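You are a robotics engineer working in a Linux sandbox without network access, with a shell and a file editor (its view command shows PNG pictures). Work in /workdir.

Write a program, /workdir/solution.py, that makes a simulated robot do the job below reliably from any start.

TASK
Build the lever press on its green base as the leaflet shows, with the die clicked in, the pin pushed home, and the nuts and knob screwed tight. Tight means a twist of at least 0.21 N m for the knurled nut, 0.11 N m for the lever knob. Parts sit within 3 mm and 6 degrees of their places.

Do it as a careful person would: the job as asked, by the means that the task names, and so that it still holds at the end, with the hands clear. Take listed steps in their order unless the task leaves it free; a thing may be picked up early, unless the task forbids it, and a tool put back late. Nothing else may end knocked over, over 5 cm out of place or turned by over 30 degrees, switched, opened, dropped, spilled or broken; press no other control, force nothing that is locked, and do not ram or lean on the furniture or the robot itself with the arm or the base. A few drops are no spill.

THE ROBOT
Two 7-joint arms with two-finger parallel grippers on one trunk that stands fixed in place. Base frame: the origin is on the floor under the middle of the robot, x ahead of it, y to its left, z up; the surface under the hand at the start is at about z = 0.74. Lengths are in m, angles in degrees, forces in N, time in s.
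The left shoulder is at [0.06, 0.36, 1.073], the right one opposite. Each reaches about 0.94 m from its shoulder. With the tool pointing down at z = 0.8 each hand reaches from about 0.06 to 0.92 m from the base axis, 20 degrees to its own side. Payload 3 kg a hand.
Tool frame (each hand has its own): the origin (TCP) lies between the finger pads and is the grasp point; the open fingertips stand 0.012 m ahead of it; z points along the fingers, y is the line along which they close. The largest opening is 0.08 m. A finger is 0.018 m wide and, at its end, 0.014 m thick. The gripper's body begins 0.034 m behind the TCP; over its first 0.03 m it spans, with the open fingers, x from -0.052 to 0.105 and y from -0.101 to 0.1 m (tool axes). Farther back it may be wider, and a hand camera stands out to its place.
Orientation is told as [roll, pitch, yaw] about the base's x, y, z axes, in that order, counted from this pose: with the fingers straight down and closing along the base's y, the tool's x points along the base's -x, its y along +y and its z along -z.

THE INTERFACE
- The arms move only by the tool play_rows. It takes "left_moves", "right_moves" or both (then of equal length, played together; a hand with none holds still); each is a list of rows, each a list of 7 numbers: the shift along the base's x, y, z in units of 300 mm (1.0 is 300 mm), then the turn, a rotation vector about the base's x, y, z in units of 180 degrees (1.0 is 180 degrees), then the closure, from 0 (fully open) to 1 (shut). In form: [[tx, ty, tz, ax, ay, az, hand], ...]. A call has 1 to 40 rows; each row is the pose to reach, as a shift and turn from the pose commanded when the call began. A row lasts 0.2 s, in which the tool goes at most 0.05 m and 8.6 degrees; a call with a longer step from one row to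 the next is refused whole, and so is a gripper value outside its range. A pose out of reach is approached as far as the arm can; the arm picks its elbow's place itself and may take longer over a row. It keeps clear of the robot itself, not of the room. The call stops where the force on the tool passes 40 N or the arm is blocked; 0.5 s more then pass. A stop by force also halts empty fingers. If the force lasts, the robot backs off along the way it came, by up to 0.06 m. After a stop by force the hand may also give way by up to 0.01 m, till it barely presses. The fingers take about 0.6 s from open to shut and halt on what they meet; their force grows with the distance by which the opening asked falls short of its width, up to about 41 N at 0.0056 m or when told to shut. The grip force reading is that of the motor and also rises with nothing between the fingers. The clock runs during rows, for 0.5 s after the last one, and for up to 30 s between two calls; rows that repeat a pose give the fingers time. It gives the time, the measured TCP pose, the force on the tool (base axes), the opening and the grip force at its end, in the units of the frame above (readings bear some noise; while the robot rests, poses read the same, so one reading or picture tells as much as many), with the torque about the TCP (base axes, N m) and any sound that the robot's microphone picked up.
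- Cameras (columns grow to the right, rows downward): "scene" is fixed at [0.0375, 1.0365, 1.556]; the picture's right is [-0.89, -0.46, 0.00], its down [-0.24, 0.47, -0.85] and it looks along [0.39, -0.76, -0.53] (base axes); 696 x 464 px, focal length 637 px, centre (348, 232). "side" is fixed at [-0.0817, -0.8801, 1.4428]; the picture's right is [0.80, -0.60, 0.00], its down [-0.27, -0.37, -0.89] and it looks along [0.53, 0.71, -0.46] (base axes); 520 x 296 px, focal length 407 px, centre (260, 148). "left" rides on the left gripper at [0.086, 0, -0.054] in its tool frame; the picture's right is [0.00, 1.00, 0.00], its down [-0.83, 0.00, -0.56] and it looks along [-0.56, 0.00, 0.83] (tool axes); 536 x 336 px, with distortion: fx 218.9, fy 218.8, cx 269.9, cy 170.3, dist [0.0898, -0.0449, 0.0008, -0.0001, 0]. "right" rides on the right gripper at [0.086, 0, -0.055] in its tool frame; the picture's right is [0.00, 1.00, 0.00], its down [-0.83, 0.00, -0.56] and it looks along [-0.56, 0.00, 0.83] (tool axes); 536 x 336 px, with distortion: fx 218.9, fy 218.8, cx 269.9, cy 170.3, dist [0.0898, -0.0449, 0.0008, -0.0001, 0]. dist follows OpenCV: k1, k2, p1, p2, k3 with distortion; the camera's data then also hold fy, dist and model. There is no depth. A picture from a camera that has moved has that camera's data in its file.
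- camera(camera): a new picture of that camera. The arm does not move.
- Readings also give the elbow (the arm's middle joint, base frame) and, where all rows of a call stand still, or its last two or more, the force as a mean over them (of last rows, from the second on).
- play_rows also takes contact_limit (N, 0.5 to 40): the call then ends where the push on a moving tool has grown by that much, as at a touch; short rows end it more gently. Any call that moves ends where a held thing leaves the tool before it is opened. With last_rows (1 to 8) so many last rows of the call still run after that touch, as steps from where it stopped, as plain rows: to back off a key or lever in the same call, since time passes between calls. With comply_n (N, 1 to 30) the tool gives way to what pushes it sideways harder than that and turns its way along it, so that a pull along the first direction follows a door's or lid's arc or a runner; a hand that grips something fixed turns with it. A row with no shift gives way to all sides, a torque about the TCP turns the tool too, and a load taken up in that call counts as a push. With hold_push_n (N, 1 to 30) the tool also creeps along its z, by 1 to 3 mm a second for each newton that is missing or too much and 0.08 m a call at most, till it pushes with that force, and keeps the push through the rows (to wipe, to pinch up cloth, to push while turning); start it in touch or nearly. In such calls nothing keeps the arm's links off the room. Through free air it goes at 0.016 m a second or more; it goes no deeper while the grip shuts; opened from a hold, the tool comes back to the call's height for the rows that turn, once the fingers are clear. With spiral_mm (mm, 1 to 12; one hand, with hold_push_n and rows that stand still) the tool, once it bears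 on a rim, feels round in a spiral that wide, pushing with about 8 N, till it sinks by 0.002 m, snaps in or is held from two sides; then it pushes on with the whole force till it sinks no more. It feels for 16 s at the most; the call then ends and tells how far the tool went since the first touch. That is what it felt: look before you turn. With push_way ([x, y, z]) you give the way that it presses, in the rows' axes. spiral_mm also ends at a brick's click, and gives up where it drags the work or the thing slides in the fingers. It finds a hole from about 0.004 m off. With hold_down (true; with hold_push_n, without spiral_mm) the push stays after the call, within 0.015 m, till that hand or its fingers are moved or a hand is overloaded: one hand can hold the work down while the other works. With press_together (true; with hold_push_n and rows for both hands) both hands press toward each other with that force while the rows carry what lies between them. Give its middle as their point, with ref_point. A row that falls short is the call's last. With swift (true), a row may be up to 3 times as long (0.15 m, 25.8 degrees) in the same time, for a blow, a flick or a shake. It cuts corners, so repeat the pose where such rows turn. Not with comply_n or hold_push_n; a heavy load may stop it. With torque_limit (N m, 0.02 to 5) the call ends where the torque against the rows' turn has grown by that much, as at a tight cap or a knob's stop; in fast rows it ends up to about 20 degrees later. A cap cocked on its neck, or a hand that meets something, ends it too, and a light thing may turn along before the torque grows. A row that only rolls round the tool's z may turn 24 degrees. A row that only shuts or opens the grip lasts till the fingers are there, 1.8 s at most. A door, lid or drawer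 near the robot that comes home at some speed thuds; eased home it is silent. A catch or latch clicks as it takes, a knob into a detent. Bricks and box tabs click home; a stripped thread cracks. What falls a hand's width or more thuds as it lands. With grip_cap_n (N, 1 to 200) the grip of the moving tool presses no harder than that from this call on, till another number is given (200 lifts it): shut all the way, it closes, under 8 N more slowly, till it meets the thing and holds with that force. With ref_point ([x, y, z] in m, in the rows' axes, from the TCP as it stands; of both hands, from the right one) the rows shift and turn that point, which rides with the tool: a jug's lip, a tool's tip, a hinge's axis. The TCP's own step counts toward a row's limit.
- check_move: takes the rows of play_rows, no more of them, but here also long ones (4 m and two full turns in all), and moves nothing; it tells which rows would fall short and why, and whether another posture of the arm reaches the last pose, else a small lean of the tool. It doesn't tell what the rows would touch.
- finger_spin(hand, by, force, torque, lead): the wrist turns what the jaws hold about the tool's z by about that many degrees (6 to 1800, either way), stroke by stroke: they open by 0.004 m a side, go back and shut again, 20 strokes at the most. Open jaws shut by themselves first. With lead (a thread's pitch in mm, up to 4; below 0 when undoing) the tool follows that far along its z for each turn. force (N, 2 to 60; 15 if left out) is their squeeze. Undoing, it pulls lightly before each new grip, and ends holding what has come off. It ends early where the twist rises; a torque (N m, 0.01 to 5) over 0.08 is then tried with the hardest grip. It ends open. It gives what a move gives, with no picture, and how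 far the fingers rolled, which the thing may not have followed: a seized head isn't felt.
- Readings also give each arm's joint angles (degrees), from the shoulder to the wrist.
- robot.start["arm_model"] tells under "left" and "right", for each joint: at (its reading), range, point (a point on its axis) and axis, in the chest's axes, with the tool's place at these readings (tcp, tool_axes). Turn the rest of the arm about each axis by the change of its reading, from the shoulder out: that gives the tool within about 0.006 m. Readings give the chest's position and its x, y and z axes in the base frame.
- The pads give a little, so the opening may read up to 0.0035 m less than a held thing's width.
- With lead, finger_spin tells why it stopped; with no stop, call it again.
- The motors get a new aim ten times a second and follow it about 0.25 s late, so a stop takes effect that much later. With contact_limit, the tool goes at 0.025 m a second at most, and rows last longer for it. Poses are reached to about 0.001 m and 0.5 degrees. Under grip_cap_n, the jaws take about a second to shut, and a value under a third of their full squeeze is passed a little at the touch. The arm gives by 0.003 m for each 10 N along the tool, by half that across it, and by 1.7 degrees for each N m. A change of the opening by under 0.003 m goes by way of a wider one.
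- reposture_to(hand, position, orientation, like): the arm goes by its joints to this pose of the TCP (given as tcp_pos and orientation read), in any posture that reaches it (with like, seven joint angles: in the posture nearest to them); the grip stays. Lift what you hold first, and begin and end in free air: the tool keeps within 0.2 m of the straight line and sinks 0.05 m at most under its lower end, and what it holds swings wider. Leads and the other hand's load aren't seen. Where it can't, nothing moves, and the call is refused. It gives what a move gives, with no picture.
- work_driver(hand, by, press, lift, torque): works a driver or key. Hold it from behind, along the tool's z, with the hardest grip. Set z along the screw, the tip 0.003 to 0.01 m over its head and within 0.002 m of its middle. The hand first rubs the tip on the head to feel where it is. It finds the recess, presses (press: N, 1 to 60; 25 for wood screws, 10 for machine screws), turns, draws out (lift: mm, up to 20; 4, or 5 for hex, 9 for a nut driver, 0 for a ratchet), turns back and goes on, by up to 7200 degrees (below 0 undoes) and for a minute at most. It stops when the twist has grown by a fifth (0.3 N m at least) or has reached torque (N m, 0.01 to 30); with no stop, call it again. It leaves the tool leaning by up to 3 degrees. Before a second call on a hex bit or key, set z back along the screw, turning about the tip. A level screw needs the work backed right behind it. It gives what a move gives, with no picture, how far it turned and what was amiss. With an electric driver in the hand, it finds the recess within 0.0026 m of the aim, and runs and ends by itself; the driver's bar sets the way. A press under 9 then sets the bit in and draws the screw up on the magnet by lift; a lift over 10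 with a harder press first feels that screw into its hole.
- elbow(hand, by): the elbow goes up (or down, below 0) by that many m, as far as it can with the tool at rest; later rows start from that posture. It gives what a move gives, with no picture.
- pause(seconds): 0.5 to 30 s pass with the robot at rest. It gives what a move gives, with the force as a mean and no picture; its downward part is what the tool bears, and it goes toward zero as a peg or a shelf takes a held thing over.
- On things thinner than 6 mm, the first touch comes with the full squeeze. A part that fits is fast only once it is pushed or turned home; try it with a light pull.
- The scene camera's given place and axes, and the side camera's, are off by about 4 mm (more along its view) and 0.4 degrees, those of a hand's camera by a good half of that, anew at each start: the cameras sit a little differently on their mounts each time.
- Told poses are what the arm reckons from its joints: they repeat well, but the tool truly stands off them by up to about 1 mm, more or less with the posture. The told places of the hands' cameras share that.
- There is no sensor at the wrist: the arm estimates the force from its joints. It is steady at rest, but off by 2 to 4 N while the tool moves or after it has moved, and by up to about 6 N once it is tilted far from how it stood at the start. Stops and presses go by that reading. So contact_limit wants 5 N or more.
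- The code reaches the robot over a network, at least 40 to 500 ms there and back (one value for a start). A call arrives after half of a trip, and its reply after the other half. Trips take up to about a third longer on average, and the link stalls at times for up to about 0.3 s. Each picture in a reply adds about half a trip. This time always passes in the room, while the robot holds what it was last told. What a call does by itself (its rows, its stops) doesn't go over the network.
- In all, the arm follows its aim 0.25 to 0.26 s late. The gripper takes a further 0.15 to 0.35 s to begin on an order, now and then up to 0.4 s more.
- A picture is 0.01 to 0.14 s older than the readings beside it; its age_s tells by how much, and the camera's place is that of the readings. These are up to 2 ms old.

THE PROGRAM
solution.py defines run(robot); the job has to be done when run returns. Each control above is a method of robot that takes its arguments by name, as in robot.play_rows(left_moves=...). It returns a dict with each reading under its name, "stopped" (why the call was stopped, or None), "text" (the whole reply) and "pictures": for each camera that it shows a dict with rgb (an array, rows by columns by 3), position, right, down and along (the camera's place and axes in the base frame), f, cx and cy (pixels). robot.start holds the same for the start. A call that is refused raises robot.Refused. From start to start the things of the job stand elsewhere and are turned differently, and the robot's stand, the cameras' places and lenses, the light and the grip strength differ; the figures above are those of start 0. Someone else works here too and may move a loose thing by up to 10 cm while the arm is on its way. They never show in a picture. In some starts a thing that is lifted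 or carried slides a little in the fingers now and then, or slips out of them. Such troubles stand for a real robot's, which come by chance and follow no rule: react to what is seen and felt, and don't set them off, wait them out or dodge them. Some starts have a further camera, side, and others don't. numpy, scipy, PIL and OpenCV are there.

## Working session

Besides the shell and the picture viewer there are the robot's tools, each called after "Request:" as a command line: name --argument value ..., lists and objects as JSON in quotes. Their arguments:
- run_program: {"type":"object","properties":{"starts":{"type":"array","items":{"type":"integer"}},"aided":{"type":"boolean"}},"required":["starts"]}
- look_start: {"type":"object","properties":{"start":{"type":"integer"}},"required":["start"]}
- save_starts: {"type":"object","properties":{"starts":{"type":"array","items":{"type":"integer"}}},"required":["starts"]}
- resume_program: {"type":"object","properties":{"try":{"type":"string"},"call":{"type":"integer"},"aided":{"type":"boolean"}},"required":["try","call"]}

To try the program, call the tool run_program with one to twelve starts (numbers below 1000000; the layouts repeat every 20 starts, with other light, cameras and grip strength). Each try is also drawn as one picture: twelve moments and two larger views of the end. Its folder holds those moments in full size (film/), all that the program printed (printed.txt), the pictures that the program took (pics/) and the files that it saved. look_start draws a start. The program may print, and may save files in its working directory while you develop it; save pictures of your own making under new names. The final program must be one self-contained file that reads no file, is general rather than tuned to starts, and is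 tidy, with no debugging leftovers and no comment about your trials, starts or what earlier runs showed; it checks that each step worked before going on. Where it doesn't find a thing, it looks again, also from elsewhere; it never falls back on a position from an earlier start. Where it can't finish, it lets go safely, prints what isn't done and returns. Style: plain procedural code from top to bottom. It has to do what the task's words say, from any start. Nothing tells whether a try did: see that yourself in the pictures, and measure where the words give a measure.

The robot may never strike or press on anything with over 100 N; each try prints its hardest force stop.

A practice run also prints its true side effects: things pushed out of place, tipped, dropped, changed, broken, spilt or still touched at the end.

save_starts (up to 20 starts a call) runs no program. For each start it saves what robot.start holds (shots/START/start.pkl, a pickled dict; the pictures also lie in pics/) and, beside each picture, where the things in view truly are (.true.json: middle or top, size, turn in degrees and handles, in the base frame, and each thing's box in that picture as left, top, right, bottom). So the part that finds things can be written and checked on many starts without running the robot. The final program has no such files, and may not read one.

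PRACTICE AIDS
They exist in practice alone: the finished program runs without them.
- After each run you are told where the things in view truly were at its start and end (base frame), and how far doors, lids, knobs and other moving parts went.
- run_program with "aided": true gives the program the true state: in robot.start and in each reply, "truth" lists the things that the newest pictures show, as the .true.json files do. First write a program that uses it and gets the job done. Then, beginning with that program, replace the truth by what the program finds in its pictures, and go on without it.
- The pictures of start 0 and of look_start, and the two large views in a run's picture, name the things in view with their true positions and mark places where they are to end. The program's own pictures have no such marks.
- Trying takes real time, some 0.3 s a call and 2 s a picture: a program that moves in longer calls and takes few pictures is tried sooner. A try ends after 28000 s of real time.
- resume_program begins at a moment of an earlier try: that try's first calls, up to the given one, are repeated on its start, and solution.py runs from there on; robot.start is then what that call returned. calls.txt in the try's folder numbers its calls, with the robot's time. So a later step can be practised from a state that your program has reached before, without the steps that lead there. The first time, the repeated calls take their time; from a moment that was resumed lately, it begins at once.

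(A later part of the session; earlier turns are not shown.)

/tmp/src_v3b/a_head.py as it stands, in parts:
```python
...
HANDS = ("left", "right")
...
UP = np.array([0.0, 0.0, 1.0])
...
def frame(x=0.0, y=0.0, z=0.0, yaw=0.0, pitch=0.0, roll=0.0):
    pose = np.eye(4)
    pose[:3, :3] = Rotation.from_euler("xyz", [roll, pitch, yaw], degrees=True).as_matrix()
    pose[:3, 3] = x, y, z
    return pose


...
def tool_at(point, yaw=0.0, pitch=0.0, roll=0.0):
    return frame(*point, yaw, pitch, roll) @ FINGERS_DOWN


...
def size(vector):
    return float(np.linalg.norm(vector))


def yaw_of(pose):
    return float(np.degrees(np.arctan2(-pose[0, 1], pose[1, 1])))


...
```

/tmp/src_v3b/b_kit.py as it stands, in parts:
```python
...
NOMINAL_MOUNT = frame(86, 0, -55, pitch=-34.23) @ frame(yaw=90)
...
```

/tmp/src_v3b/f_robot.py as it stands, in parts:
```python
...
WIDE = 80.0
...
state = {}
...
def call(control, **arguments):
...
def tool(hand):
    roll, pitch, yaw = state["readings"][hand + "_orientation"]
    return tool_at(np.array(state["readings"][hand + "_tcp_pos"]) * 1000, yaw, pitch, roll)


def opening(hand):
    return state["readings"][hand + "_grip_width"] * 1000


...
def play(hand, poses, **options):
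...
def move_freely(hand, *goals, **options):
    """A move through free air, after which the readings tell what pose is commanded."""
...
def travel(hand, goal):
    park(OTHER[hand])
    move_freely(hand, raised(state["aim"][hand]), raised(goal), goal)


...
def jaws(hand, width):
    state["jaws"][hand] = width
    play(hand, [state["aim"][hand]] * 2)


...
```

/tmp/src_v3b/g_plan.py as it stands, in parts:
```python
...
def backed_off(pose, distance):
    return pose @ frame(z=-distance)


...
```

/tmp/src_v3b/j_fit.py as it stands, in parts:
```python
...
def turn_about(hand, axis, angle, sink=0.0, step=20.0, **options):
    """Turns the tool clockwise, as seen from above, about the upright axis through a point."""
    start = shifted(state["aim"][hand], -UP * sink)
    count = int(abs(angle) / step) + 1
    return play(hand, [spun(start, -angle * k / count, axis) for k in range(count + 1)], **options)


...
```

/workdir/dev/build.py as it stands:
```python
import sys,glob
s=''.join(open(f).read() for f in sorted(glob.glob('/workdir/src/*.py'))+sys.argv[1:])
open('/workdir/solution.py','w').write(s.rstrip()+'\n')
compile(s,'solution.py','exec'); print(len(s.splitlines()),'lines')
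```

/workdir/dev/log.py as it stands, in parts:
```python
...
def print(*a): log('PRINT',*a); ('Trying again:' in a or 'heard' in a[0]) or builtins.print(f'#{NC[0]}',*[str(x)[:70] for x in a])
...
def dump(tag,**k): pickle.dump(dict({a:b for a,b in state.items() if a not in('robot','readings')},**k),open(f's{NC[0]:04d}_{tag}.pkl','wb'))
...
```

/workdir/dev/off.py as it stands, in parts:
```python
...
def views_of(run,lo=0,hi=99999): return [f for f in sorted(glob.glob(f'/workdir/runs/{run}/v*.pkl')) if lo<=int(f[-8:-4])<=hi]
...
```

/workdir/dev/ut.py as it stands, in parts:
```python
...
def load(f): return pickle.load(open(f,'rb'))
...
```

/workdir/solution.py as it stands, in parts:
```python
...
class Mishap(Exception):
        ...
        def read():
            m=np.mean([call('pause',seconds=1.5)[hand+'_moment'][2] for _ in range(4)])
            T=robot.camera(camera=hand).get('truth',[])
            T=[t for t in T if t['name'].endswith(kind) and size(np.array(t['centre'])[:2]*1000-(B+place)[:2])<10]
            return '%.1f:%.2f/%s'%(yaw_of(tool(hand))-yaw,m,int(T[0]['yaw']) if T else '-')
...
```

```bash
cd /workdir; grep -h -i -E "twist|rolled" runs/01[01]_start0/printed.txt | cut -c1-420 | head; ls runs | tr '\n' ' '; cut -c1-700 runs/012_start0/printed.txt | head -40
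```

```text
#203 spin 180 t 319.6 [ -0.27   1.57   6.24   0.27  -0.16 179.9 ] F [1.2 0.6 0.9] M [-0.15, 0.16, 0.01] w 42.6 fingers rolled: 180.0 strokes: 2
#205 spin 360 t 349.0 [ -0.47   0.37   5.14  -0.16  -0.27 179.3 ] F [ 1.5 -0.9  0.9] M [0.11, 0.15, 0.08] w 42.6 fingers rolled: 360.0 strokes: 3
#207 spin 720 t 403.7 [ -1.07   0.67   3.54   0.38  -0.59 178.9 ] F [ 1.3 -0.9  0.5] M [-0.02, 0.18, 0.07] w 43.2 fingers rolled: 720.0 strokes: 5
#209 spin 1800 t 471.8 [  1.23  -0.73   2.14  -0.    -0.19 148.  ] F [ 1.4  0.2 -0.9] M [-0.17, 0.26, -0.03] w 42.6 fingers rolled: 930.0 strokes: 6
#211 spin 1800 t 501.8 [ -22.37   12.07   -0.76    0.16    0.53 -154.6 ] F [ 1.5  0.2 -0.8] M [-0.17, 0.15, 0.09] w 0.0 fingers rolled: 41.0 strokes: 1 stopped: the grip shut on nothing
#228 spin 180 t 541.2 [ 0.73  0.26  6.75  0.14 -0.04 -0.2 ] F [0.5 1.4 2. ] M [-0.38, -0.1, 0.08] w 41.4 fingers rolled: 180.0 strokes: 3
#230 spin 360 t 572.1 [ 0.13 -0.24  6.25  0.27 -0.08 -1.  ] F [-0.3  1.4 -1. ] M [-0.25, -0.14, 0.15] w 41.4 fingers rolled: 360.0 strokes: 4
#232 spin 720 t 626.0 [ 0.23 -0.14  5.85  0.25  0.37 -1.4 ] F [-1.3 -0.5  3. ] M [-0.13, -0.03, 0.01] w 41.4 fingers rolled: 720.0 strokes: 6
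#234 spin 1800 t 695.1 [  -0.17    1.56    5.05   -0.05   -0.11 -112.  ] F [-1.7 -0.2 -0.6] M [-0.05, -0.11, -0.01] w 41.7 fingers rolled: 1010.0 strokes: 7
#236 spin 1800 t 749.1 [ 0.03 -0.34  5.25  0.64 -0.21 30.4 ] F [1.1 0.5 1.7] M [-0.16, 0.06, 0.03] w 41.1 fingers rolled: 396.0 strokes: 5 stopped: the twist at the wrist rose to the torque asked for
002_start0 003_start2 004_start2 005_start0 005_start1 005_start11 005_start12 005_start14 005_start15 005_start16 005_start2 005_start3 005_start4 005_start5 005_start9 006_start0 007_start0 008_start0 009_start0 010_start0 011_start0 012_start0 013_start0 014_start0 015_start0 016_start0 017_start0 017_start1 018_start22 018_start24 018_start25 018_start27 018_start28 018_start29 018_start31 018_start32 018_start34 018_start36 018_start38 018_start39 019_start40 019_start41 019_start53 019_start55 020_start22 020_start28 021_start29 021_start38 021_start44 021_start45 021_start47 021_start54 021_start57 021_start59 022_start60 022_start61 022_start63 022_start66 022_start70 022_start71 022_start72 022_start73 023_start75 023_start76 023_start82 023_start84 023_start85 023_start88 023_start97 023_start98 024_start97 [-0.04, 0.0, 0.03, 0.09, 0.13, 0.09, 0.1, -0.01, 0.02, 0.02, 0.05, -0.01, -0.07, -0.04, -0.04, -0.1, -0.12, -0.04, -0.06, -0.06, -0.05, -0.02, 0.01, 0.0, 0.02, -0.01, -0.04, -0.1, -0.13, -0.11]
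424 200 [ 0.1 -0.1 -0.2] [-1.5  0.7  1.8] 0.09 -0.13 3.9 (array([  0., -48., 113.]), -66.0, 0) []
430 400 [ 0.1  -0.1   0.23] [1.1 0.  1.8] 0.02 0.19 8.7 (array([  0., -48., 112.]), 95.0, 0) []
436 600 [ 0.    0.   -0.25] [-1.7 -0.1  2. ] 0.09 0.13 4.0 (array([  0., -48., 112.]), -102.0, 0) []
442 800 [ 0.2  -0.2   0.48] [ 0.4 -0.5  1. ] 0.12 0.17 4.9 (array([  0., -48., 111.]), 81.0, 0) []
448 1000 [ 0.5 -0.4 -0.1] [-2.6 -0.6  2. ] -0.04 0.2 4.9 (array([  0., -48., 111.]), -98.0, 0) []
454 1200 [ 0.2   0.2  -0.27] [-2.6  0.4  1.9] -0.01 0.17 2.9 (array([  0., -48., 110.]), -159.0, 0) ['stopped in row 6 (right hand): the held thing left the tool; the commanded pose is now the measured one']
cap 6 467 0.03 0.11: 0.03 0.16 0.1 0.09 0.04 0.06 0.02 -0.05 0.11 0.1 0.1 -0.01 | 3.2 0.3 (array([  0., -48., 110.]), 158.0, 0) [2.1 0.7 0.9]
cap 10 493 0.08 0.08: 0.08 0.12 0.04 0.08 -0.09 0.07 0.17 0.01 0.09 0.25 0.08 0.05 | 11.3 0.1 (array([  0., -48., 110.]), 110.0, 0) [-0.1  0.8  0.4]
cap 15 519 0.11 0.07: 0.04 0.18 0.02 -0.13 -0.01 0.14 0.12 0.19 0.29 0.06 0.05 -0.03 | 12.1 0.2 (array([  0., -48., 110.]), 62.0, 0) [1.2 0.8 1. ]
cap 22 545 0.08 0.08: 0.32 0.18 0.17 0.23 0.08 0.14 0.23 0.44 0.32 0.14 0.27 0.31 | 21.1 0.5 (array([  0., -48., 110.]), 27.0, 0) [-3.1  0.1  3.5]
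cap 30 571 0.05 0.09: 0.39 0.18 0.22 0.07 0.04 0.05 0.09 0.13 0.03 0.24 0.41 0.06 | 24.5 0.4 (array([  0., -48., 110.]), 24.0, 0) [-0.3 -1.   3.6]
cap 200 597 0.09 0.07: 0.53 0.58 0.78 0.56 0.5 0.41 0.16 0.24 0.28 0.0 0.13 0.64 | 41.0 0.9 (array([  0., -48., 110.]), 17.0, 0) [0.8 0.  2.9]
```

```bash
cd /workdir && cat > dev/tight.py <<'EOF'
import pickle
def run(robot):
    state.update({"robot": robot, "readings": dict(robot.start), "heard": "", "bench": 739.5, "load": None, 'things':[],
                  "last seen": {}, "jaws": dict.fromkeys(HANDS, WIDE), "mount": dict.fromkeys(HANDS, NOMINAL_MOUNT)})
    call('pause',seconds=0.5)
    state["aim"] = {hand: tool(hand) for hand in HANDS}
    B=np.array((495.2,40.2,739.5)); hand='left'; place=(0,48,102); width=27.4
    def at(y): return tool_at(B+place+UP*18,y)
    state['jaws'][hand]=width+5.5
    travel(hand,backed_off(at(-95),70)); move_freely(hand,at(-95),step=10)
    def nut():
        T=[t for t in robot.camera(camera=hand).get('truth',[]) if t['name'].endswith('nut') and size(np.array(t['centre'])[:2]*1000-(B+place)[:2])<10]
        return T[0]['yaw']%360 if T else None
    def stroke(a,b,step,cap=200,shut=True,**k):
        jaws(hand,width+5.5); move_freely(hand,at(a))
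        if shut:
            state['jaws'][hand]=0; play(hand,[state['aim'][hand]]*3,grip_cap_n=cap)
        return turn_about(hand,at(0)[:3,3],a-b,step=step,**k)
    def loosen():
        for _ in range(3):
            if nut()>205: break
            stroke(-140,-100,20)
        print('loose',nut())
    print('as left',nut())
    loosen()
    for cap in (8,12,16,20,200):
        stroke(-95,-185,3,cap); print('slow cap',cap,state['readings'][hand+'_gripper_force'],nut())
    for rep in range(3):
        loosen(); out=[]
        r=stroke(-95,-195,20,torque_limit=.36); out.append((round(yaw_of(tool(hand))),nut()))
        for k in range(2):
            r=stroke(-95,-170,3,torque_limit=.31); out.append((round(yaw_of(tool(hand))),nut()))
        print('three stops',out)
    stroke(-95,-185,3); print('slow',nut())
    D=[]
    for shut in (1,0,1,1,0,1):
        stroke(-92,-95,3,shut=shut)
        for y in np.arange(-98,-200,-3):
            r=play(hand,[at(y)]); D.append((shut,yaw_of(tool(hand)),opening(hand),r[hand+'_moment'][2],r[hand+'_gripper_force']))
    pickle.dump(D,open('D.pkl','wb')); print('stepped',nut())
    for st in (8,14,20,23.5):
        stroke(-95,-195,st); print('fast',st,nut(),state['heard'])
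    jaws(hand,width+5.5); move_freely(hand,backed_off(state['aim'][hand],70))
EOF
python dev/build.py dev/tight.py
```

```text
1706 lines
```

Request:
resume_program --try "023_start97" --call 813 --aided true

```text
start 97: the program ran to its end; ended at 1902 s after 356 calls; force stops 0; side effects: none; picture: runs/025_start97/film.png
truly, at the start (base frame, m): spring seat middle [0.435, 0.123, 0.744], turned 0.0 degrees; return spring middle [0.248, -0.043, 0.757], turned 41.0 degrees; rubber buffer middle [0.349, 0.381, 0.746], turned -85.0 degrees; thick washer middle [0.334, -0.13, 0.76], turned -112.0 degrees; spring seat middle [0.615, 0.317, 0.744], turned -105.0 degrees; return spring middle [0.306, 0.269, 0.757], turned 114.0 degrees; rubber buffer middle [0.557, 0.199, 0.746], turned 164.0 degrees; thick washer middle [0.315, -0.177, 0.76], turned -112.0 degrees; slide bar middle [0.423, 0.271, 0.747], turned 46.0 degrees; punch middle [0.329, 0.112, 0.78], turned -64.0 degrees; press bridge middle [0.556, -0.1, 0.765], turned -168.0 degrees; press lever middle [0.515, -0.226, 0.75], turned -102.0 degrees; pivot pin middle [0.328, 0.007, 0.747], turned -95.0 degrees; nest die middle [0.514, 0.276, 0.75], turned 8.0 degrees; knurled nut middle [0.32, -0.319, 0.748], turned 44.0 degrees; knurled nut middle [0.583, 0.048, 0.748], turned 53.0 degrees
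truly, at the end (base frame, m): spring seat middle [0.495, -0.008, 0.758], turned -25.0 degrees; return spring middle [0.495, -0.007, 0.779], turned 45.0 degrees; rubber buffer middle [0.495, -0.008, 0.816], turned -84.0 degrees; thick washer middle [0.494, 0.088, 0.839], turned -89.0 degrees; spring seat middle [0.495, 0.088, 0.758], turned -116.0 degrees; return spring middle [0.494, 0.088, 0.779], turned 105.0 degrees; rubber buffer middle [0.495, 0.088, 0.816], turned -173.0 degrees; thick washer middle [0.494, -0.008, 0.839], turned -125.0 degrees; slide bar middle [0.495, 0.04, 0.803], turned 90.0 degrees; punch middle [0.495, 0.04, 0.82], turned -75.0 degrees; press bridge middle [0.509, 0.04, 0.848], turned -90.0 degrees; press lever middle [0.483, 0.04, 0.864], turned -90.0 degrees; pivot pin middle [0.528, 0.031, 0.861], turned 166.0 degrees; nest die middle [0.495, 0.04, 0.758], turned -16.0 degrees; knurled nut middle [0.495, -0.008, 0.85], turned -22.0 degrees; knurled nut middle [0.495, 0.088, 0.85], turned 178.0 degrees
as left 183.0
loose 223.0
slow cap 8 5.8 201.0
slow cap 12 13.1 196.0
slow cap 16 14.9 194.0
slow cap 20 20.5 188.0
slow cap 200 23.0 185.0
loose 224.0
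three stops [(165, 184.0), (-105, 184.0), (-105, 184.0)]
loose 224.0
three stops [(-136, 188.0), (-105, 187.0), (-138, 186.0)]
loose 224.0
three stops [(-136, 188.0), (-102, 187.0), (-101, 187.0)]
slow 186.0
stepped 179.0
fast 8 179.0 
fast 14 178.0 
fast 20 178.0 
fast 23.5 178.0
```

```bash
cd /workdir && python - <<'EOF'
import pickle,numpy as np
np.set_printoptions(precision=2,suppress=True,linewidth=220)
D=np.array(pickle.load(open('runs/025_start97/D.pkl','rb'))).reshape(6,-1,5)
for d in D: print(int(d[0,0]),'mean %.3f sd %.3f'%(d[:,3].mean(),d[:,3].std()),d[:,4].mean().round(1))
S=D[D[:,0,0]==1]; O=D[D[:,0,0]==0]
print('w',S[:,:,2].mean(0)); print('M',S[:,:,3].mean(0)); print('O',O[:,:,3].mean(0))
for per in (10,12):
    print(per,np.array([S[:,k::per,3].mean() for k in range(per)]),np.array([S[:,k::per,2].mean() for k in range(per)]))
EOF
```

```text
1 mean 0.194 sd 0.146 22.9
0 mean 0.013 sd 0.098 0.1
1 mean 0.145 sd 0.154 23.0
1 mean 0.136 sd 0.180 23.0
0 mean -0.004 sd 0.093 0.0
1 mean 0.140 sd 0.164 23.0
w [26.9  26.62 26.38 26.38 26.55 26.8  27.1  27.3  27.4  27.4  27.4  27.3  27.   26.62 26.45 26.38 26.45 26.8  27.1  27.3  27.4  27.4  27.4  27.3  27.   26.7  26.45 26.3  26.45 26.7  27.   27.3  27.4  27.4 ]
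M [-0.02 -0.11 -0.02  0.3   0.28  0.29  0.33  0.31  0.22  0.21  0.17  0.17  0.09  0.   -0.02  0.14  0.31  0.27  0.29  0.12  0.16  0.13  0.09  0.06  0.02  0.03 -0.03  0.14  0.27  0.27  0.28  0.22  0.17  0.07]
O [ 0.03  0.07  0.01  0.09  0.07  0.   -0.04 -0.04 -0.06  0.04 -0.16 -0.05 -0.05  0.1   0.12  0.03 -0.08 -0.07  0.04  0.01  0.03 -0.04  0.    0.    0.13  0.14  0.02  0.02 -0.05  0.   -0.16 -0.09  0.04  0.03]
10 [0.15 0.1  0.08 0.11 0.09 0.15 0.21 0.24 0.26 0.2 ] [27.18 27.16 27.04 26.93 26.67 26.62 26.67 26.8  26.98 27.13]
12 [ 0.03 -0.03 -0.02  0.19  0.29  0.28  0.3   0.22  0.18  0.14  0.13  0.11] [26.97 26.65 26.43 26.35 26.48 26.77 27.07 27.3  27.4  27.4  27.4  27.3 ]
```

```bash
cd /workdir && python - <<'EOF'
s=open('dev/tight.py').read()
i=s.index("    print('as left'")
s=s[:i]+'''    def stepped(a,b,step,hold):
        stroke(a,a-1,3); P=[p for y in np.arange(a,b,-step) for p in [at(y)]*hold]
        for k in range(0,len(P),40): play(hand,P[k:k+40])
    def off(a,b,step,by):
        jaws(hand,width+5.5); move_freely(hand,at(a)@frame(z=by[3])); jaws(hand,0)
        play(hand,[at(y)@frame(by[0],by[1],by[2]+by[3]) for y in np.arange(a,b,-step)])
    for name,f in [('fast8',lambda: stroke(-95,-195,8)),('fast20',lambda: stroke(-95,-195,20)),('slow3',lambda: stroke(-95,-195,3)),('slow1',lambda: stepped(-95,-185,1,1)),
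                   ('step3x3',lambda: stepped(-95,-185,3,3)),('step6x3',lambda: stepped(-95,-185,6,3)),('x+2',lambda: off(-95,-195,3,(2,0,0,0))),('y+3',lambda: off(-95,-195,3,(0,3,0,0))),
                   ('low4',lambda: off(-95,-195,3,(0,0,0,4))),('high3',lambda: off(-95,-195,3,(0,0,0,-3)))]:
        loosen(); out=[]
        for k in range(3): f(); out.append(nut())
        print(name,out)
    D=[]
    for rep in range(8):
        loosen(); stroke(-92,-95,3); n0=nut()
        for y in np.arange(-97,-150,-2.5):
            r=play(hand,[at(y)]); D.append((rep,n0,yaw_of(tool(hand)),opening(hand),r[hand+'_moment'][2],nut() if rep<8 else 0))
    pickle.dump(D,open('D.pkl','wb'))
    jaws(hand,width+5.5); move_freely(hand,backed_off(state['aim'][hand],70))
'''
s=s.replace("        print('loose',nut())\n","        if nut()<205: print('not loose',nut())\n").replace("for _ in range(3):\n            if nut()>205","for _ in range(6):\n            if nut()>205")
open('dev/tight.py','w').write(s)
EOF
python dev/build.py dev/tight.py
```

```text
1705 lines
```

Request:
resume_program --try "023_start97" --call 813 --aided true

```text
start 97: the program ran to its end; ended at 2336 s after 727 calls; force stops 0; side effects: none; picture: runs/026_start97/film.png
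truly, at the start (base frame, m): spring seat middle [0.435, 0.123, 0.744], turned 0.0 degrees; return spring middle [0.248, -0.043, 0.757], turned 41.0 degrees; rubber buffer middle [0.349, 0.381, 0.746], turned -85.0 degrees; thick washer middle [0.334, -0.13, 0.76], turned -112.0 degrees; spring seat middle [0.615, 0.317, 0.744], turned -105.0 degrees; return spring middle [0.306, 0.269, 0.757], turned 114.0 degrees; rubber buffer middle [0.557, 0.199, 0.746], turned 164.0 degrees; thick washer middle [0.315, -0.177, 0.76], turned -112.0 degrees; slide bar middle [0.423, 0.271, 0.747], turned 46.0 degrees; punch middle [0.329, 0.112, 0.78], turned -64.0 degrees; press bridge middle [0.556, -0.1, 0.765], turned -168.0 degrees; press lever middle [0.515, -0.226, 0.75], turned -102.0 degrees; pivot pin middle [0.328, 0.007, 0.747], turned -95.0 degrees; nest die middle [0.514, 0.276, 0.75], turned 8.0 degrees; knurled nut middle [0.32, -0.319, 0.748], turned 44.0 degrees; knurled nut middle [0.583, 0.048, 0.748], turned 53.0 degrees
truly, at the end (base frame, m): spring seat middle [0.495, -0.008, 0.758], turned -25.0 degrees; return spring middle [0.495, -0.007, 0.779], turned 45.0 degrees; rubber buffer middle [0.495, -0.008, 0.816], turned -85.0 degrees; thick washer middle [0.494, 0.088, 0.839], turned -90.0 degrees; spring seat middle [0.495, 0.088, 0.758], turned -116.0 degrees; return spring middle [0.494, 0.088, 0.779], turned 105.0 degrees; rubber buffer middle [0.495, 0.088, 0.816], turned -173.0 degrees; thick washer middle [0.494, -0.008, 0.839], turned -125.0 degrees; slide bar middle [0.495, 0.04, 0.803], turned 90.0 degrees; punch middle [0.495, 0.04, 0.82], turned -75.0 degrees; press bridge middle [0.509, 0.04, 0.848], turned -90.0 degrees; press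 lever middle [0.483, 0.04, 0.864], turned -90.0 degrees; pivot pin middle [0.528, 0.03, 0.861], turned 166.0 degrees; nest die middle [0.495, 0.04, 0.758], turned -16.0 degrees; knurled nut middle [0.495, -0.008, 0.85], turned -21.0 degrees; knurled nut middle [0.495, 0.088, 0.85], turned -175.0 degrees
fast8 [186.0, 185.0, 185.0]
fast20 [185.0, 184.0, 182.0]
slow3 [186.0, 185.0, 184.0]
slow1 [185.0, 183.0, 182.0]
step3x3 [186.0, 184.0, 183.0]
step6x3 [185.0, 185.0, 184.0]
x+2 [186.0, 185.0, 185.0]
y+3 [187.0, 186.0, 185.0]
low4 [185.0, 184.0, 184.0]
high3 [187.0, 186.0, 185.0]
```

```bash
cd /workdir && python - <<'EOF'
import pickle,numpy as np
np.set_printoptions(precision=2,suppress=True,linewidth=220)
D=np.array(pickle.load(open('runs/026_start97/D.pkl','rb')),float).reshape(8,-1,6)
for d in D[:3]: print(d[:,5].astype(int)); print(d[:,4]); 
A=D.reshape(-1,6); prev=np.concatenate([D[:,:1,1],D[:,:-1,5]],1).ravel()
mov=prev-A[:,5]>=1
for lo in range(182,226,3):
    m=mov&(A[:,5]>=lo)&(A[:,5]<lo+3)
    if m.any(): print(lo+1,m.sum(),'M %.3f +- %.3f'%(A[m,4].mean(),0.1/m.sum()**.5),'w %.2f'%A[m,3].mean())
EOF
```

```text
[219 217 217 217 216 214 211 209 206 204 201 199 197 195 193 191 189 187 186 186 186 186]
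[ 0.05  0.02  0.04  0.    0.05 -0.01 -0.07  0.06  0.12  0.16  0.23  0.14  0.15  0.19  0.19  0.16  0.26  0.03  0.26  0.41  0.22  0.23]
[219 218 218 218 216 213 211 209 206 204 202 199 197 195 193 191 189 187 186 186 186 185]
[ 0.09  0.02 -0.04 -0.02  0.13  0.12  0.04  0.13 -0.01  0.01 -0.02  0.15  0.14  0.18 -0.01  0.02  0.15  0.19  0.3   0.39  0.3   0.12]
[219 217 217 217 216 213 210 208 206 203 201 199 197 195 193 191 189 187 186 186 186 186]
[ 0.05  0.   -0.12 -0.22 -0.07 -0.15  0.15  0.14  0.11  0.1   0.07  0.12  0.09  0.24  0.07  0.22  0.06  0.22  0.13  0.44  0.35  0.18]
186 18 M 0.212 +- 0.024 w 26.53
189 8 M 0.204 +- 0.035 w 26.30
192 16 M 0.168 +- 0.025 w 26.30
195 8 M 0.130 +- 0.035 w 26.30
198 16 M 0.081 +- 0.025 w 26.30
201 8 M 0.019 +- 0.035 w 26.30
204 8 M 0.035 +- 0.035 w 26.30
207 13 M 0.036 +- 0.028 w 26.30
210 11 M 0.006 +- 0.030 w 26.30
213 8 M 0.001 +- 0.035 w 26.30
216 11 M -0.035 +- 0.030 w 26.52
219 11 M -0.004 +- 0.030 w 26.68
222 4 M -0.010 +- 0.050 w 26.30
```

```bash
cd /workdir && python - <<'EOF'
import pickle,numpy as np
np.set_printoptions(precision=2,suppress=True,linewidth=220)
D=np.array(pickle.load(open('runs/026_start97/D.pkl','rb')),float).reshape(8,-1,6)
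print(D[:,10:,5].astype(int)); print(D[:,10:,4]); print(D[:,10:,4].mean(0)); print(D[:,10:,3].mean(0)); print(D[:,10:,2].mean(0))
EOF
```

```text
[[201 199 197 195 193 191 189 187 186 186 186 186]
 [202 199 197 195 193 191 189 187 186 186 186 185]
 [201 199 197 195 193 191 189 187 186 186 186 186]
 [201 199 197 195 193 191 189 187 186 186 186 186]
 [201 199 197 195 193 191 189 187 187 187 187 187]
 [201 199 197 195 193 191 189 187 186 186 186 186]
 [201 199 197 195 193 191 189 187 186 186 186 185]
 [201 199 197 195 193 191 189 187 186 186 185 185]]
[[ 0.23  0.14  0.15  0.19  0.19  0.16  0.26  0.03  0.26  0.41  0.22  0.23]
 [-0.02  0.15  0.14  0.18 -0.01  0.02  0.15  0.19  0.3   0.39  0.3   0.12]
 [ 0.07  0.12  0.09  0.24  0.07  0.22  0.06  0.22  0.13  0.44  0.35  0.18]
 [ 0.05  0.26  0.24  0.15  0.13  0.34  0.2   0.24  0.1   0.04  0.12 -0.01]
 [-0.05  0.11 -0.14  0.07  0.19  0.41  0.34  0.3   0.36  0.3   0.34  0.12]
 [-0.12  0.06  0.03  0.05  0.15  0.09  0.16  0.26  0.03  0.29  0.09  0.01]
 [-0.03 -0.14  0.07  0.18  0.12  0.19  0.14  0.27  0.3   0.31  0.22  0.36]
 [ 0.02 -0.02  0.03 -0.02  0.2   0.22  0.32  0.2   0.27  0.14  0.23  0.26]]
[0.02 0.09 0.08 0.13 0.13 0.21 0.2  0.21 0.22 0.29 0.23 0.16]
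[26.3  26.3  26.3  26.3  26.3  26.3  26.3  26.3  26.6  26.65 27.   27.2 ]
[-121.8  -124.2  -126.64 -129.09 -131.49 -133.92 -136.36 -138.87 -141.36 -144.07 -146.43 -148.99]
```

```bash
cd /workdir; for d in runs/0{17,18,19,20,21,22,23}_start*; do [ -f $d/log.txt ] && echo -n "$(basename $d | sed 's/.*start//'):$(grep -E "contact_limit': 15" $d/log.txt | sed -E 's/.* w [0-9.]+ ([0-9.]+).*/\1/' | sort -n | awk '{a[NR]=$1} END {print a[int(NR/2)+1]}') "; done; echo; python - <<'EOF'
import pickle,glob
s=pickle.load(open('shots/3/start.pkl','rb')); print([k for k in s]); print(s['text'][:300])
EOF
```

```text
0: 1: 22: 24: 25: 27: 28: 29: 31: 32: 34: 36: 38: 39: 40: 41: 53: 55: 22:40.3 28:26.0 29:37.1 38:21.0 44:31.3 45:33.7 47:44.9 54:23.0 57:40.0 59:42.0 60:31.0 61:44.0 63:45.0 66:34.0 70:37.1 71:38.9 72:22.0 73:33.1 75:36.0 76:25.1 82:43.0 84:38.1 85:32.0 88:40.2 97:22.9 98:44.1 
['stopped', 'text', 't', 'left_tcp_pos', 'left_orientation', 'left_ft_force', 'left_moment', 'left_grip_width', 'left_gripper_force', 'left_joint angles', 'left_elbow', 'right_tcp_pos', 'right_orientation', 'right_ft_force', 'right_moment', 'right_grip_width', 'right_gripper_force', 'right_joint angles', 'right_elbow', 'chest position', 'chest axes', 'pictures', 'arm_model']
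t: 0.0
left_tcp_pos: [0.4489, 0.2802, 1.0255]
left_orientation: [0.0, 0.0, 0.0]
left_ft_force: [0.0, 0.0, 0.0]
left_moment: [0.0, 0.0, 0.0]
left_grip_width: 0.08
left_gripper_force: 0.1
left_joint angles: [5.2, -23.2, 6.3, 149.8, 3.1, 53.3, 9.1]
left_elbow: [0.0099, 0.3552, 1.396]
right_tcp_pos: [0.
```

```bash
cd /workdir && for s in 76 82 84 97; do echo == $s; grep -B7 "CHECK pin" runs/023_start$s/log.txt | sed -E 's/  +/ /g' | cut -c1-200; done; grep -h "CHECK pin" runs/02[0-3]_start*/log.txt | sed -E 's/  +/ /g' | cut -c1-170
```

```text
== 76
#592 play l 2 {'contact_limit': 15} t 1219.2 [ 34.9 -63.2 135.3] [-12.0, -0.1, -90.3] F [0.6, 1.1, -0.8] Mz 0.1 w 14.7 25.3
#593 held pin [0. 0. 0. 0. 0.] near [-0. 0.1 -0. 0. ] scores 0.76 0.79 w 14.7
#594 lineup [-0.5 -0.4 0.4 0. 0. -0.2] 0.63
#595 play l 20 {'contact_limit': 6} t 1226.5 [ 34.8 -34.5 128.5] [-12.3, 0.3, -90.3] F [1.2, -0.4, -1.2] Mz -0.03 w 14.7 25.7
#596 play l 6 {'contact_limit': 6} t 1228.7 [ 34.8 -27.9 128.2] [-12.3, 0.2, -90.3] F [0.8, -4.5, -1.6] Mz -0.19 w 14.7 25.2
#597 play l 8 {'hold_push_n': 12} t 1231.3 [ 34.7 -27.9 128.4] [-12.2, 0.0, -90.4] F [1.6, -12.3, -2.1] Mz -0.13 w 14.7 24.8
#600 play l 2 {'contact_limit': 12} t 1236.8 [ 44.5 -28.4 172.1] [-12.2, 0.0, -90.3] F [0.9, 2.0, -0.2] Mz 0.0 w 21.8 0.1
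#603 CHECK pin 0.0 home 0.59 [-0.2 -0.8 0. 0. -0. -0. ] raised 0.64 [-0.2 -2.3 -0.1] []
== 82
#625 play r 2 {'contact_limit': 15} t 1049.3 [ 35.6 -62.4 135. ] [12.0, -0.2, 90.3] F [2.4, 0.3, -1.2] Mz 0.02 w 14.3 42.6
#626 held pin [0. 0. 0. 0. 0.] near [-0. -0. -0. 0.] scores 0.74 0.7 w 14.3
#627 lineup [-0.2 -0.5 0.6 0. 0. -0.1] 0.73
#628 play r 20 {'contact_limit': 6} t 1055.4 [ 35.1 -33.8 127.6] [12.1, -0.2, 89.9] F [-0.7, 0.6, -0.6] Mz -0.06 w 14.3 42.8
#629 play r 6 {'contact_limit': 6} t 1057.2 [ 35.1 -26.2 127.8] [12.1, -0.2, 89.9] F [0.4, 0.5, -1.8] Mz -0.01 w 14.3 43.0
#630 play r 8 {'hold_push_n': 12} t 1059.3 [ 35.2 -25.2 127.4] [12.2, 0.0, 89.9] F [-2.8, -11.2, 1.8] Mz 0.18 w 14.3 43.3
#633 play r 2 {'contact_limit': 12} t 1063.9 [ 45.1 -24.9 170.5] [12.2, 0.0, 89.9] F [2.1, -1.0, 0.6] Mz 0.06 w 22.4 0.1
#636 CHECK pin 0.0 home 0.62 [-0.5 -0.9 -0.1 0. 0. -0. ] raised 0.66 [-0.4 -2.1 -0.3] []
== 84
#598 play l 2 {'contact_limit': 15} t 1011.6 [ 35.6 -62.6 134.9] [-12.1, 0.0, -89.9] F [-0.9, 0.0, -1.9] Mz 0.07 w 14.5 38.2
#599 held pin [0. 0. 0. 0. 0.] near [-0. 0.1 -0. -0. ] scores 0.74 0.75 w 14.5
#600 lineup [ 0.6 0.3 0.2 0. -0. -0.1] 0.61
#601 play l 20 {'contact_limit': 6} t 1017.9 [ 35.7 -33. 127.5] [-12.0, 0.0, -90.1] F [-3.0, -0.2, -0.7] Mz 0.03 w 14.5 38.3
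#602 play l 6 {'contact_limit': 6} t 1019.7 [ 35.7 -26.8 127.7] [-12.0, -0.1, -90.1] F [-1.7, -2.0, 0.4] Mz -0.02 w 14.5 38.3
#603 play l 8 {'hold_push_n': 12} t 1021.9 [ 34.9 -26.7 128. ] [-11.9, -0.4, -90.3] F [3.5, -11.2, -2.4] Mz -0.07 w 14.5 38.2
#606 play l 2 {'contact_limit': 12} t 1026.2 [ 44. -26.6 172.9] [-11.8, -0.5, -90.3] F [-1.2, 1.2, -1.3] Mz -0.12 w 22.5 0.1
#609 CHECK pin 0.0 home 0.60 [-0.1 -0.5 -0.2 -0. -0. 0. ] raised 0.55 [-0.1 -1.1 -0.2] []
== 97
#713 play l 2 {'contact_limit': 15} t 1284.8 [ 35.3 -62.9 135.2] [-11.8, 0.3, -89.8] F [1.8, -1.6, 0.1] Mz 0.03 w 14.8 22.4
#714 held pin [0. 0. 0. 0. 0.] near [ 0. 0. -0.1 0. ] scores 0.72 0.74 w 14.8
#715 lineup [-0.4 0.1 0.2 -0. 0. -0.1] 0.58
#716 play l 20 {'contact_limit': 6} t 1291.2 [ 35.1 -32.8 127.3] [-12.2, 0.0, -90.2] F [0.0, -0.3, -0.9] Mz 0.11 w 14.8 22.9
#717 play l 6 {'contact_limit': 6} t 1293.0 [ 35.1 -26.9 127.7] [-12.2, -0.1, -90.3] F [2.0, -4.3, -1.7] Mz -0.05 w 14.8 23.7
#718 play l 8 {'hold_push_n': 12} t 1295.3 [ 34.7 -26.8 127.9] [-12.0, -0.3, -90.4] F [4.1, -12.5, -2.0] Mz 0.02 w 14.8 23.2
#721 play l 2 {'contact_limit': 12} t 1299.6 [ 44.3 -26.8 171.2] [-11.9, -0.2, -90.4] F [0.1, -0.2, 0.3] Mz 0.13 w 21.8 0.1
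#724 CHECK pin 0.0 home 0.66 [-0.6 -0.6 -0.3 0. 0. -0.1] raised 0.62 [-0.5 -1.5 -0.4] []
#602 CHECK pin 0.0 home 0.72 [-0.4 -0.5 -0.1 0. 0. -0. ] raised 0.68 [-0.3 -1.7 -0.2] [[34.0, -8.0, 122.0, 167.0, 93]]
#595 CHECK pin 0.0 home 0.74 [-0.8 -0.5 -0.4 0. -0. -0. ] raised 0.68 [-0.8 -1.5 -0.5] [[33.0, -8.0, 122.0, 166.0, 93]]
#603 CHECK pin 0.0 home 0.67 [-0.5 -0.1 -0.3 0. -0. -0.1] raised 0.65 [-0.5 -1.5 -0.3] [[33.0, -8.0, 121.0, 167.0, 93]]
#555 CHECK pin 0.0 home 0.62 [-0.5 -0.4 -0.1 -0. -0. 0. ] raised 0.61 [-0.4 -1.9 -0.2] [[34.0, -9.0, 121.0, 166.0, 93]]
#662 CHECK pin 0.0 home 0.67 [-0.4 -0.2 -0.2 0. 0. -0.1] raised 0.66 [-0.4 -1.7 -0.3] [[34.0, -8.0, 121.0, 166.0, 93]]
#608 CHECK pin 0.0 home 0.66 [-0.6 -0.7 -0.2 0. -0. -0.1] raised 0.69 [-0.5 -1.7 -0.3] [[33.0, -9.0, 122.0, 167.0, 93]]
#823 CHECK pin 0.0 home 0.59 [-1. -0.4 -0.5 -0. -0. -0. ] raised 0.59 [-1.3 -2.7 -0.2] [[33.0, -9.0, 121.0, 167.0, 93]]
#802 CHECK pin None home -0.01 [-0.4 -0.1 -0.2 -0. 0. 0.1] raised 0.04 [ 1. -34.2 0. ] [[23.0, -54.0, 21.0, 151.0, 90]]
#962 CHECK pin 0.0 home 0.56 [-0.9 -1. -0.3 -0. -0. -0. ] raised 0.62 [-1.7 -2.2 -0.4] [[33.0, -9.0, 121.0, 166.0, 93]]
#1046 CHECK pin None home 0.17 [ 0.1 -0.5 0. -0. 0. -0.1] raised 0.20 [ 0.4 -33.9 -0.1] [[-98.0, -59.0, 7.0, 4.0, 90]]
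#1113 CHECK pin 0.0 home 0.56 [-0.3 -0.8 -0.1 -0. 0. -0.1] raised 0.55 [-0.2 -2. -0.2] [[33.0, -8.0, 121.0, -1.0, 93]]
#907 CHECK pin 0.0 home 0.60 [-0.6 0.4 -0.4 -0. -0. -0. ] raised 0.61 [-0.6 -1.3 -0.4] [[33.0, -8.0, 121.0, 167.0, 93]]
#593 CHECK pin 0.0 home 0.65 [-0.3 -0.7 -0. 0. -0. -0.1] raised 0.67 [-0.2 -1.8 -0.2] []
#603 CHECK pin 0.0 home 0.59 [-0.2 -0.8 0. 0. -0. -0. ] raised 0.64 [-0.2 -2.3 -0.1] []
#636 CHECK pin 0.0 home 0.62 [-0.5 -0.9 -0.1 0. 0. -0. ] raised 0.66 [-0.4 -2.1 -0.3] []
#609 CHECK pin 0.0 home 0.60 [-0.1 -0.5 -0.2 -0. -0. 0. ] raised 0.55 [-0.1 -1.1 -0.2] []
#713 CHECK pin 0.0 home 0.55 [ 0.2 -1.1 0.2 -0. 0. 0. ] raised 0.55 [ 0.2 -2. -0. ] []
#555 CHECK pin 0.0 home 0.61 [-0.7 -0.6 -0.3 0. -0. -0. ] raised 0.60 [-0.7 -2.1 -0.4] []
#724 CHECK pin 0.0 home 0.66 [-0.6 -0.6 -0.3 0. 0. -0.1] raised 0.62 [-0.5 -1.5 -0.4] []
#573 CHECK pin 0.0 home 0.56 [-0.6 -0.7 -0.1 0. -0. -0.1] raised 0.57 [-0.5 -2.1 -0.3] []
```

```bash
cd /workdir && python - <<'EOF'
exec(open('dev/off.py').read())
for run in ('021_start47','021_start29','021_start59','022_start60','022_start66','022_start70'):
    out=[]
    for f in views_of(run)[-9:]:
        p=pickle.load(open(f,'rb'))
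        for t in p['truth'] or []:
            if t['name'].endswith('pin'): out.append((f[-8:-4],round(t['centre'][1]*1000-round(p['base'][1,3],-1),1),t['yaw'],t['tilt']))
    print(run,out)
print(t)
import json
for f in glob.glob('start0/pics/*.json')[:1]: print(open(f).read()[:300])
EOF
```

```text
021_start47 [('0542', np.float64(-153.0), 138.0, 90), ('0545', np.float64(-45.0), -179.0, 90), ('0555', np.float64(-9.0), 166.0, 93), ('0560', np.float64(-9.0), 166.0, 93), ('0562', np.float64(-9.0), 166.0, 93), ('0565', np.float64(-9.0), 166.0, 93), ('0567', np.float64(-9.0), 166.0, 93), ('0569', np.float64(-9.0), 166.0, 93), ('0641', np.float64(-8.0), 167.0, 93)]
021_start29 [('0589', np.float64(-193.0), 139.0, 90), ('0592', np.float64(-45.0), -180.0, 90), ('0603', np.float64(-8.0), 167.0, 93), ('0606', np.float64(-8.0), 167.0, 93), ('0608', np.float64(-8.0), 167.0, 93), ('0611', np.float64(-8.0), 167.0, 93), ('0613', np.float64(-8.0), 167.0, 93), ('0615', np.float64(-8.0), 167.0, 93), ('0688', np.float64(-9.0), 167.0, 93)]
021_start59 [('0595', np.float64(91.0), 168.0, 90), ('0598', np.float64(-45.0), 179.0, 90), ('0608', np.float64(-9.0), 167.0, 93), ('0612', np.float64(-9.0), 167.0, 93), ('0614', np.float64(-9.0), 167.0, 93), ('0617', np.float64(-9.0), 167.0, 93), ('0619', np.float64(-9.0), 167.0, 93), ('0622', np.float64(-9.0), 167.0, 93), ('0695', np.float64(-10.0), 166.0, 93)]
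022_start60 [('0810', np.float64(-45.0), -79.0, 90), ('0813', np.float64(-44.0), -179.0, 90), ('0823', np.float64(-9.0), 167.0, 93), ('0826', np.float64(-9.0), 167.0, 93), ('0828', np.float64(-9.0), 167.0, 93), ('0831', np.float64(-9.0), 167.0, 93), ('0833', np.float64(-9.0), 167.0, 93), ('0835', np.float64(-9.0), 167.0, 93), ('0908', np.float64(-9.0), 168.0, 93)]
022_start66 [('1004', np.float64(-9.0), 166.0, 93), ('1007', np.float64(-9.0), 166.0, 93), ('1010', np.float64(-9.0), 166.0, 93), ('1014', np.float64(-9.0), 166.0, 93), ('1016', np.float64(-9.0), 166.0, 93), ('1019', np.float64(-9.0), 166.0, 93), ('1021', np.float64(-9.0), 166.0, 93), ('1023', np.float64(-9.0), 166.0, 93), ('1097', np.float64(-9.0), 166.0, 93)]
022_start70 [('1100', np.float64(-150.0), 30.0, 90), ('1103', np.float64(-44.0), 0.0, 90), ('1113', np.float64(-8.0), -1.0, 93), ('1116', np.float64(-8.0), -1.0, 93), ('1118', np.float64(-8.0), -1.0, 93), ('1121', np.float64(-8.0), -1.0, 93), ('1123', np.float64(-8.0), -1.0, 93), ('1126', np.float64(-8.0), -1.0, 93), ('1199', np.float64(-8.0), -2.0, 93)]
{'name': 'knurled nut', 'centre': [0.495, 0.042, 0.85], 'size': [0.028, 0.027, 0.016], 'yaw': -81.0, 'tilt': 0, 'foot_top_z': [0.842, 0.858]}
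{"position": [0.3758, 0.2854, 1.1059], "right": [0.002, 1.0, -0.0007], "down": [0.8274, -0.0013, 0.5615], "along": [0.5615, -0.0017, -0.8274], "f": 218.9, "cx": 269.9, "cy": 170.3, "fy": 218.8, "dist": [0.0898, -0.0449, 0.0008, -0.0001, 0], "model": "radial", "age_s": 0.092}
```

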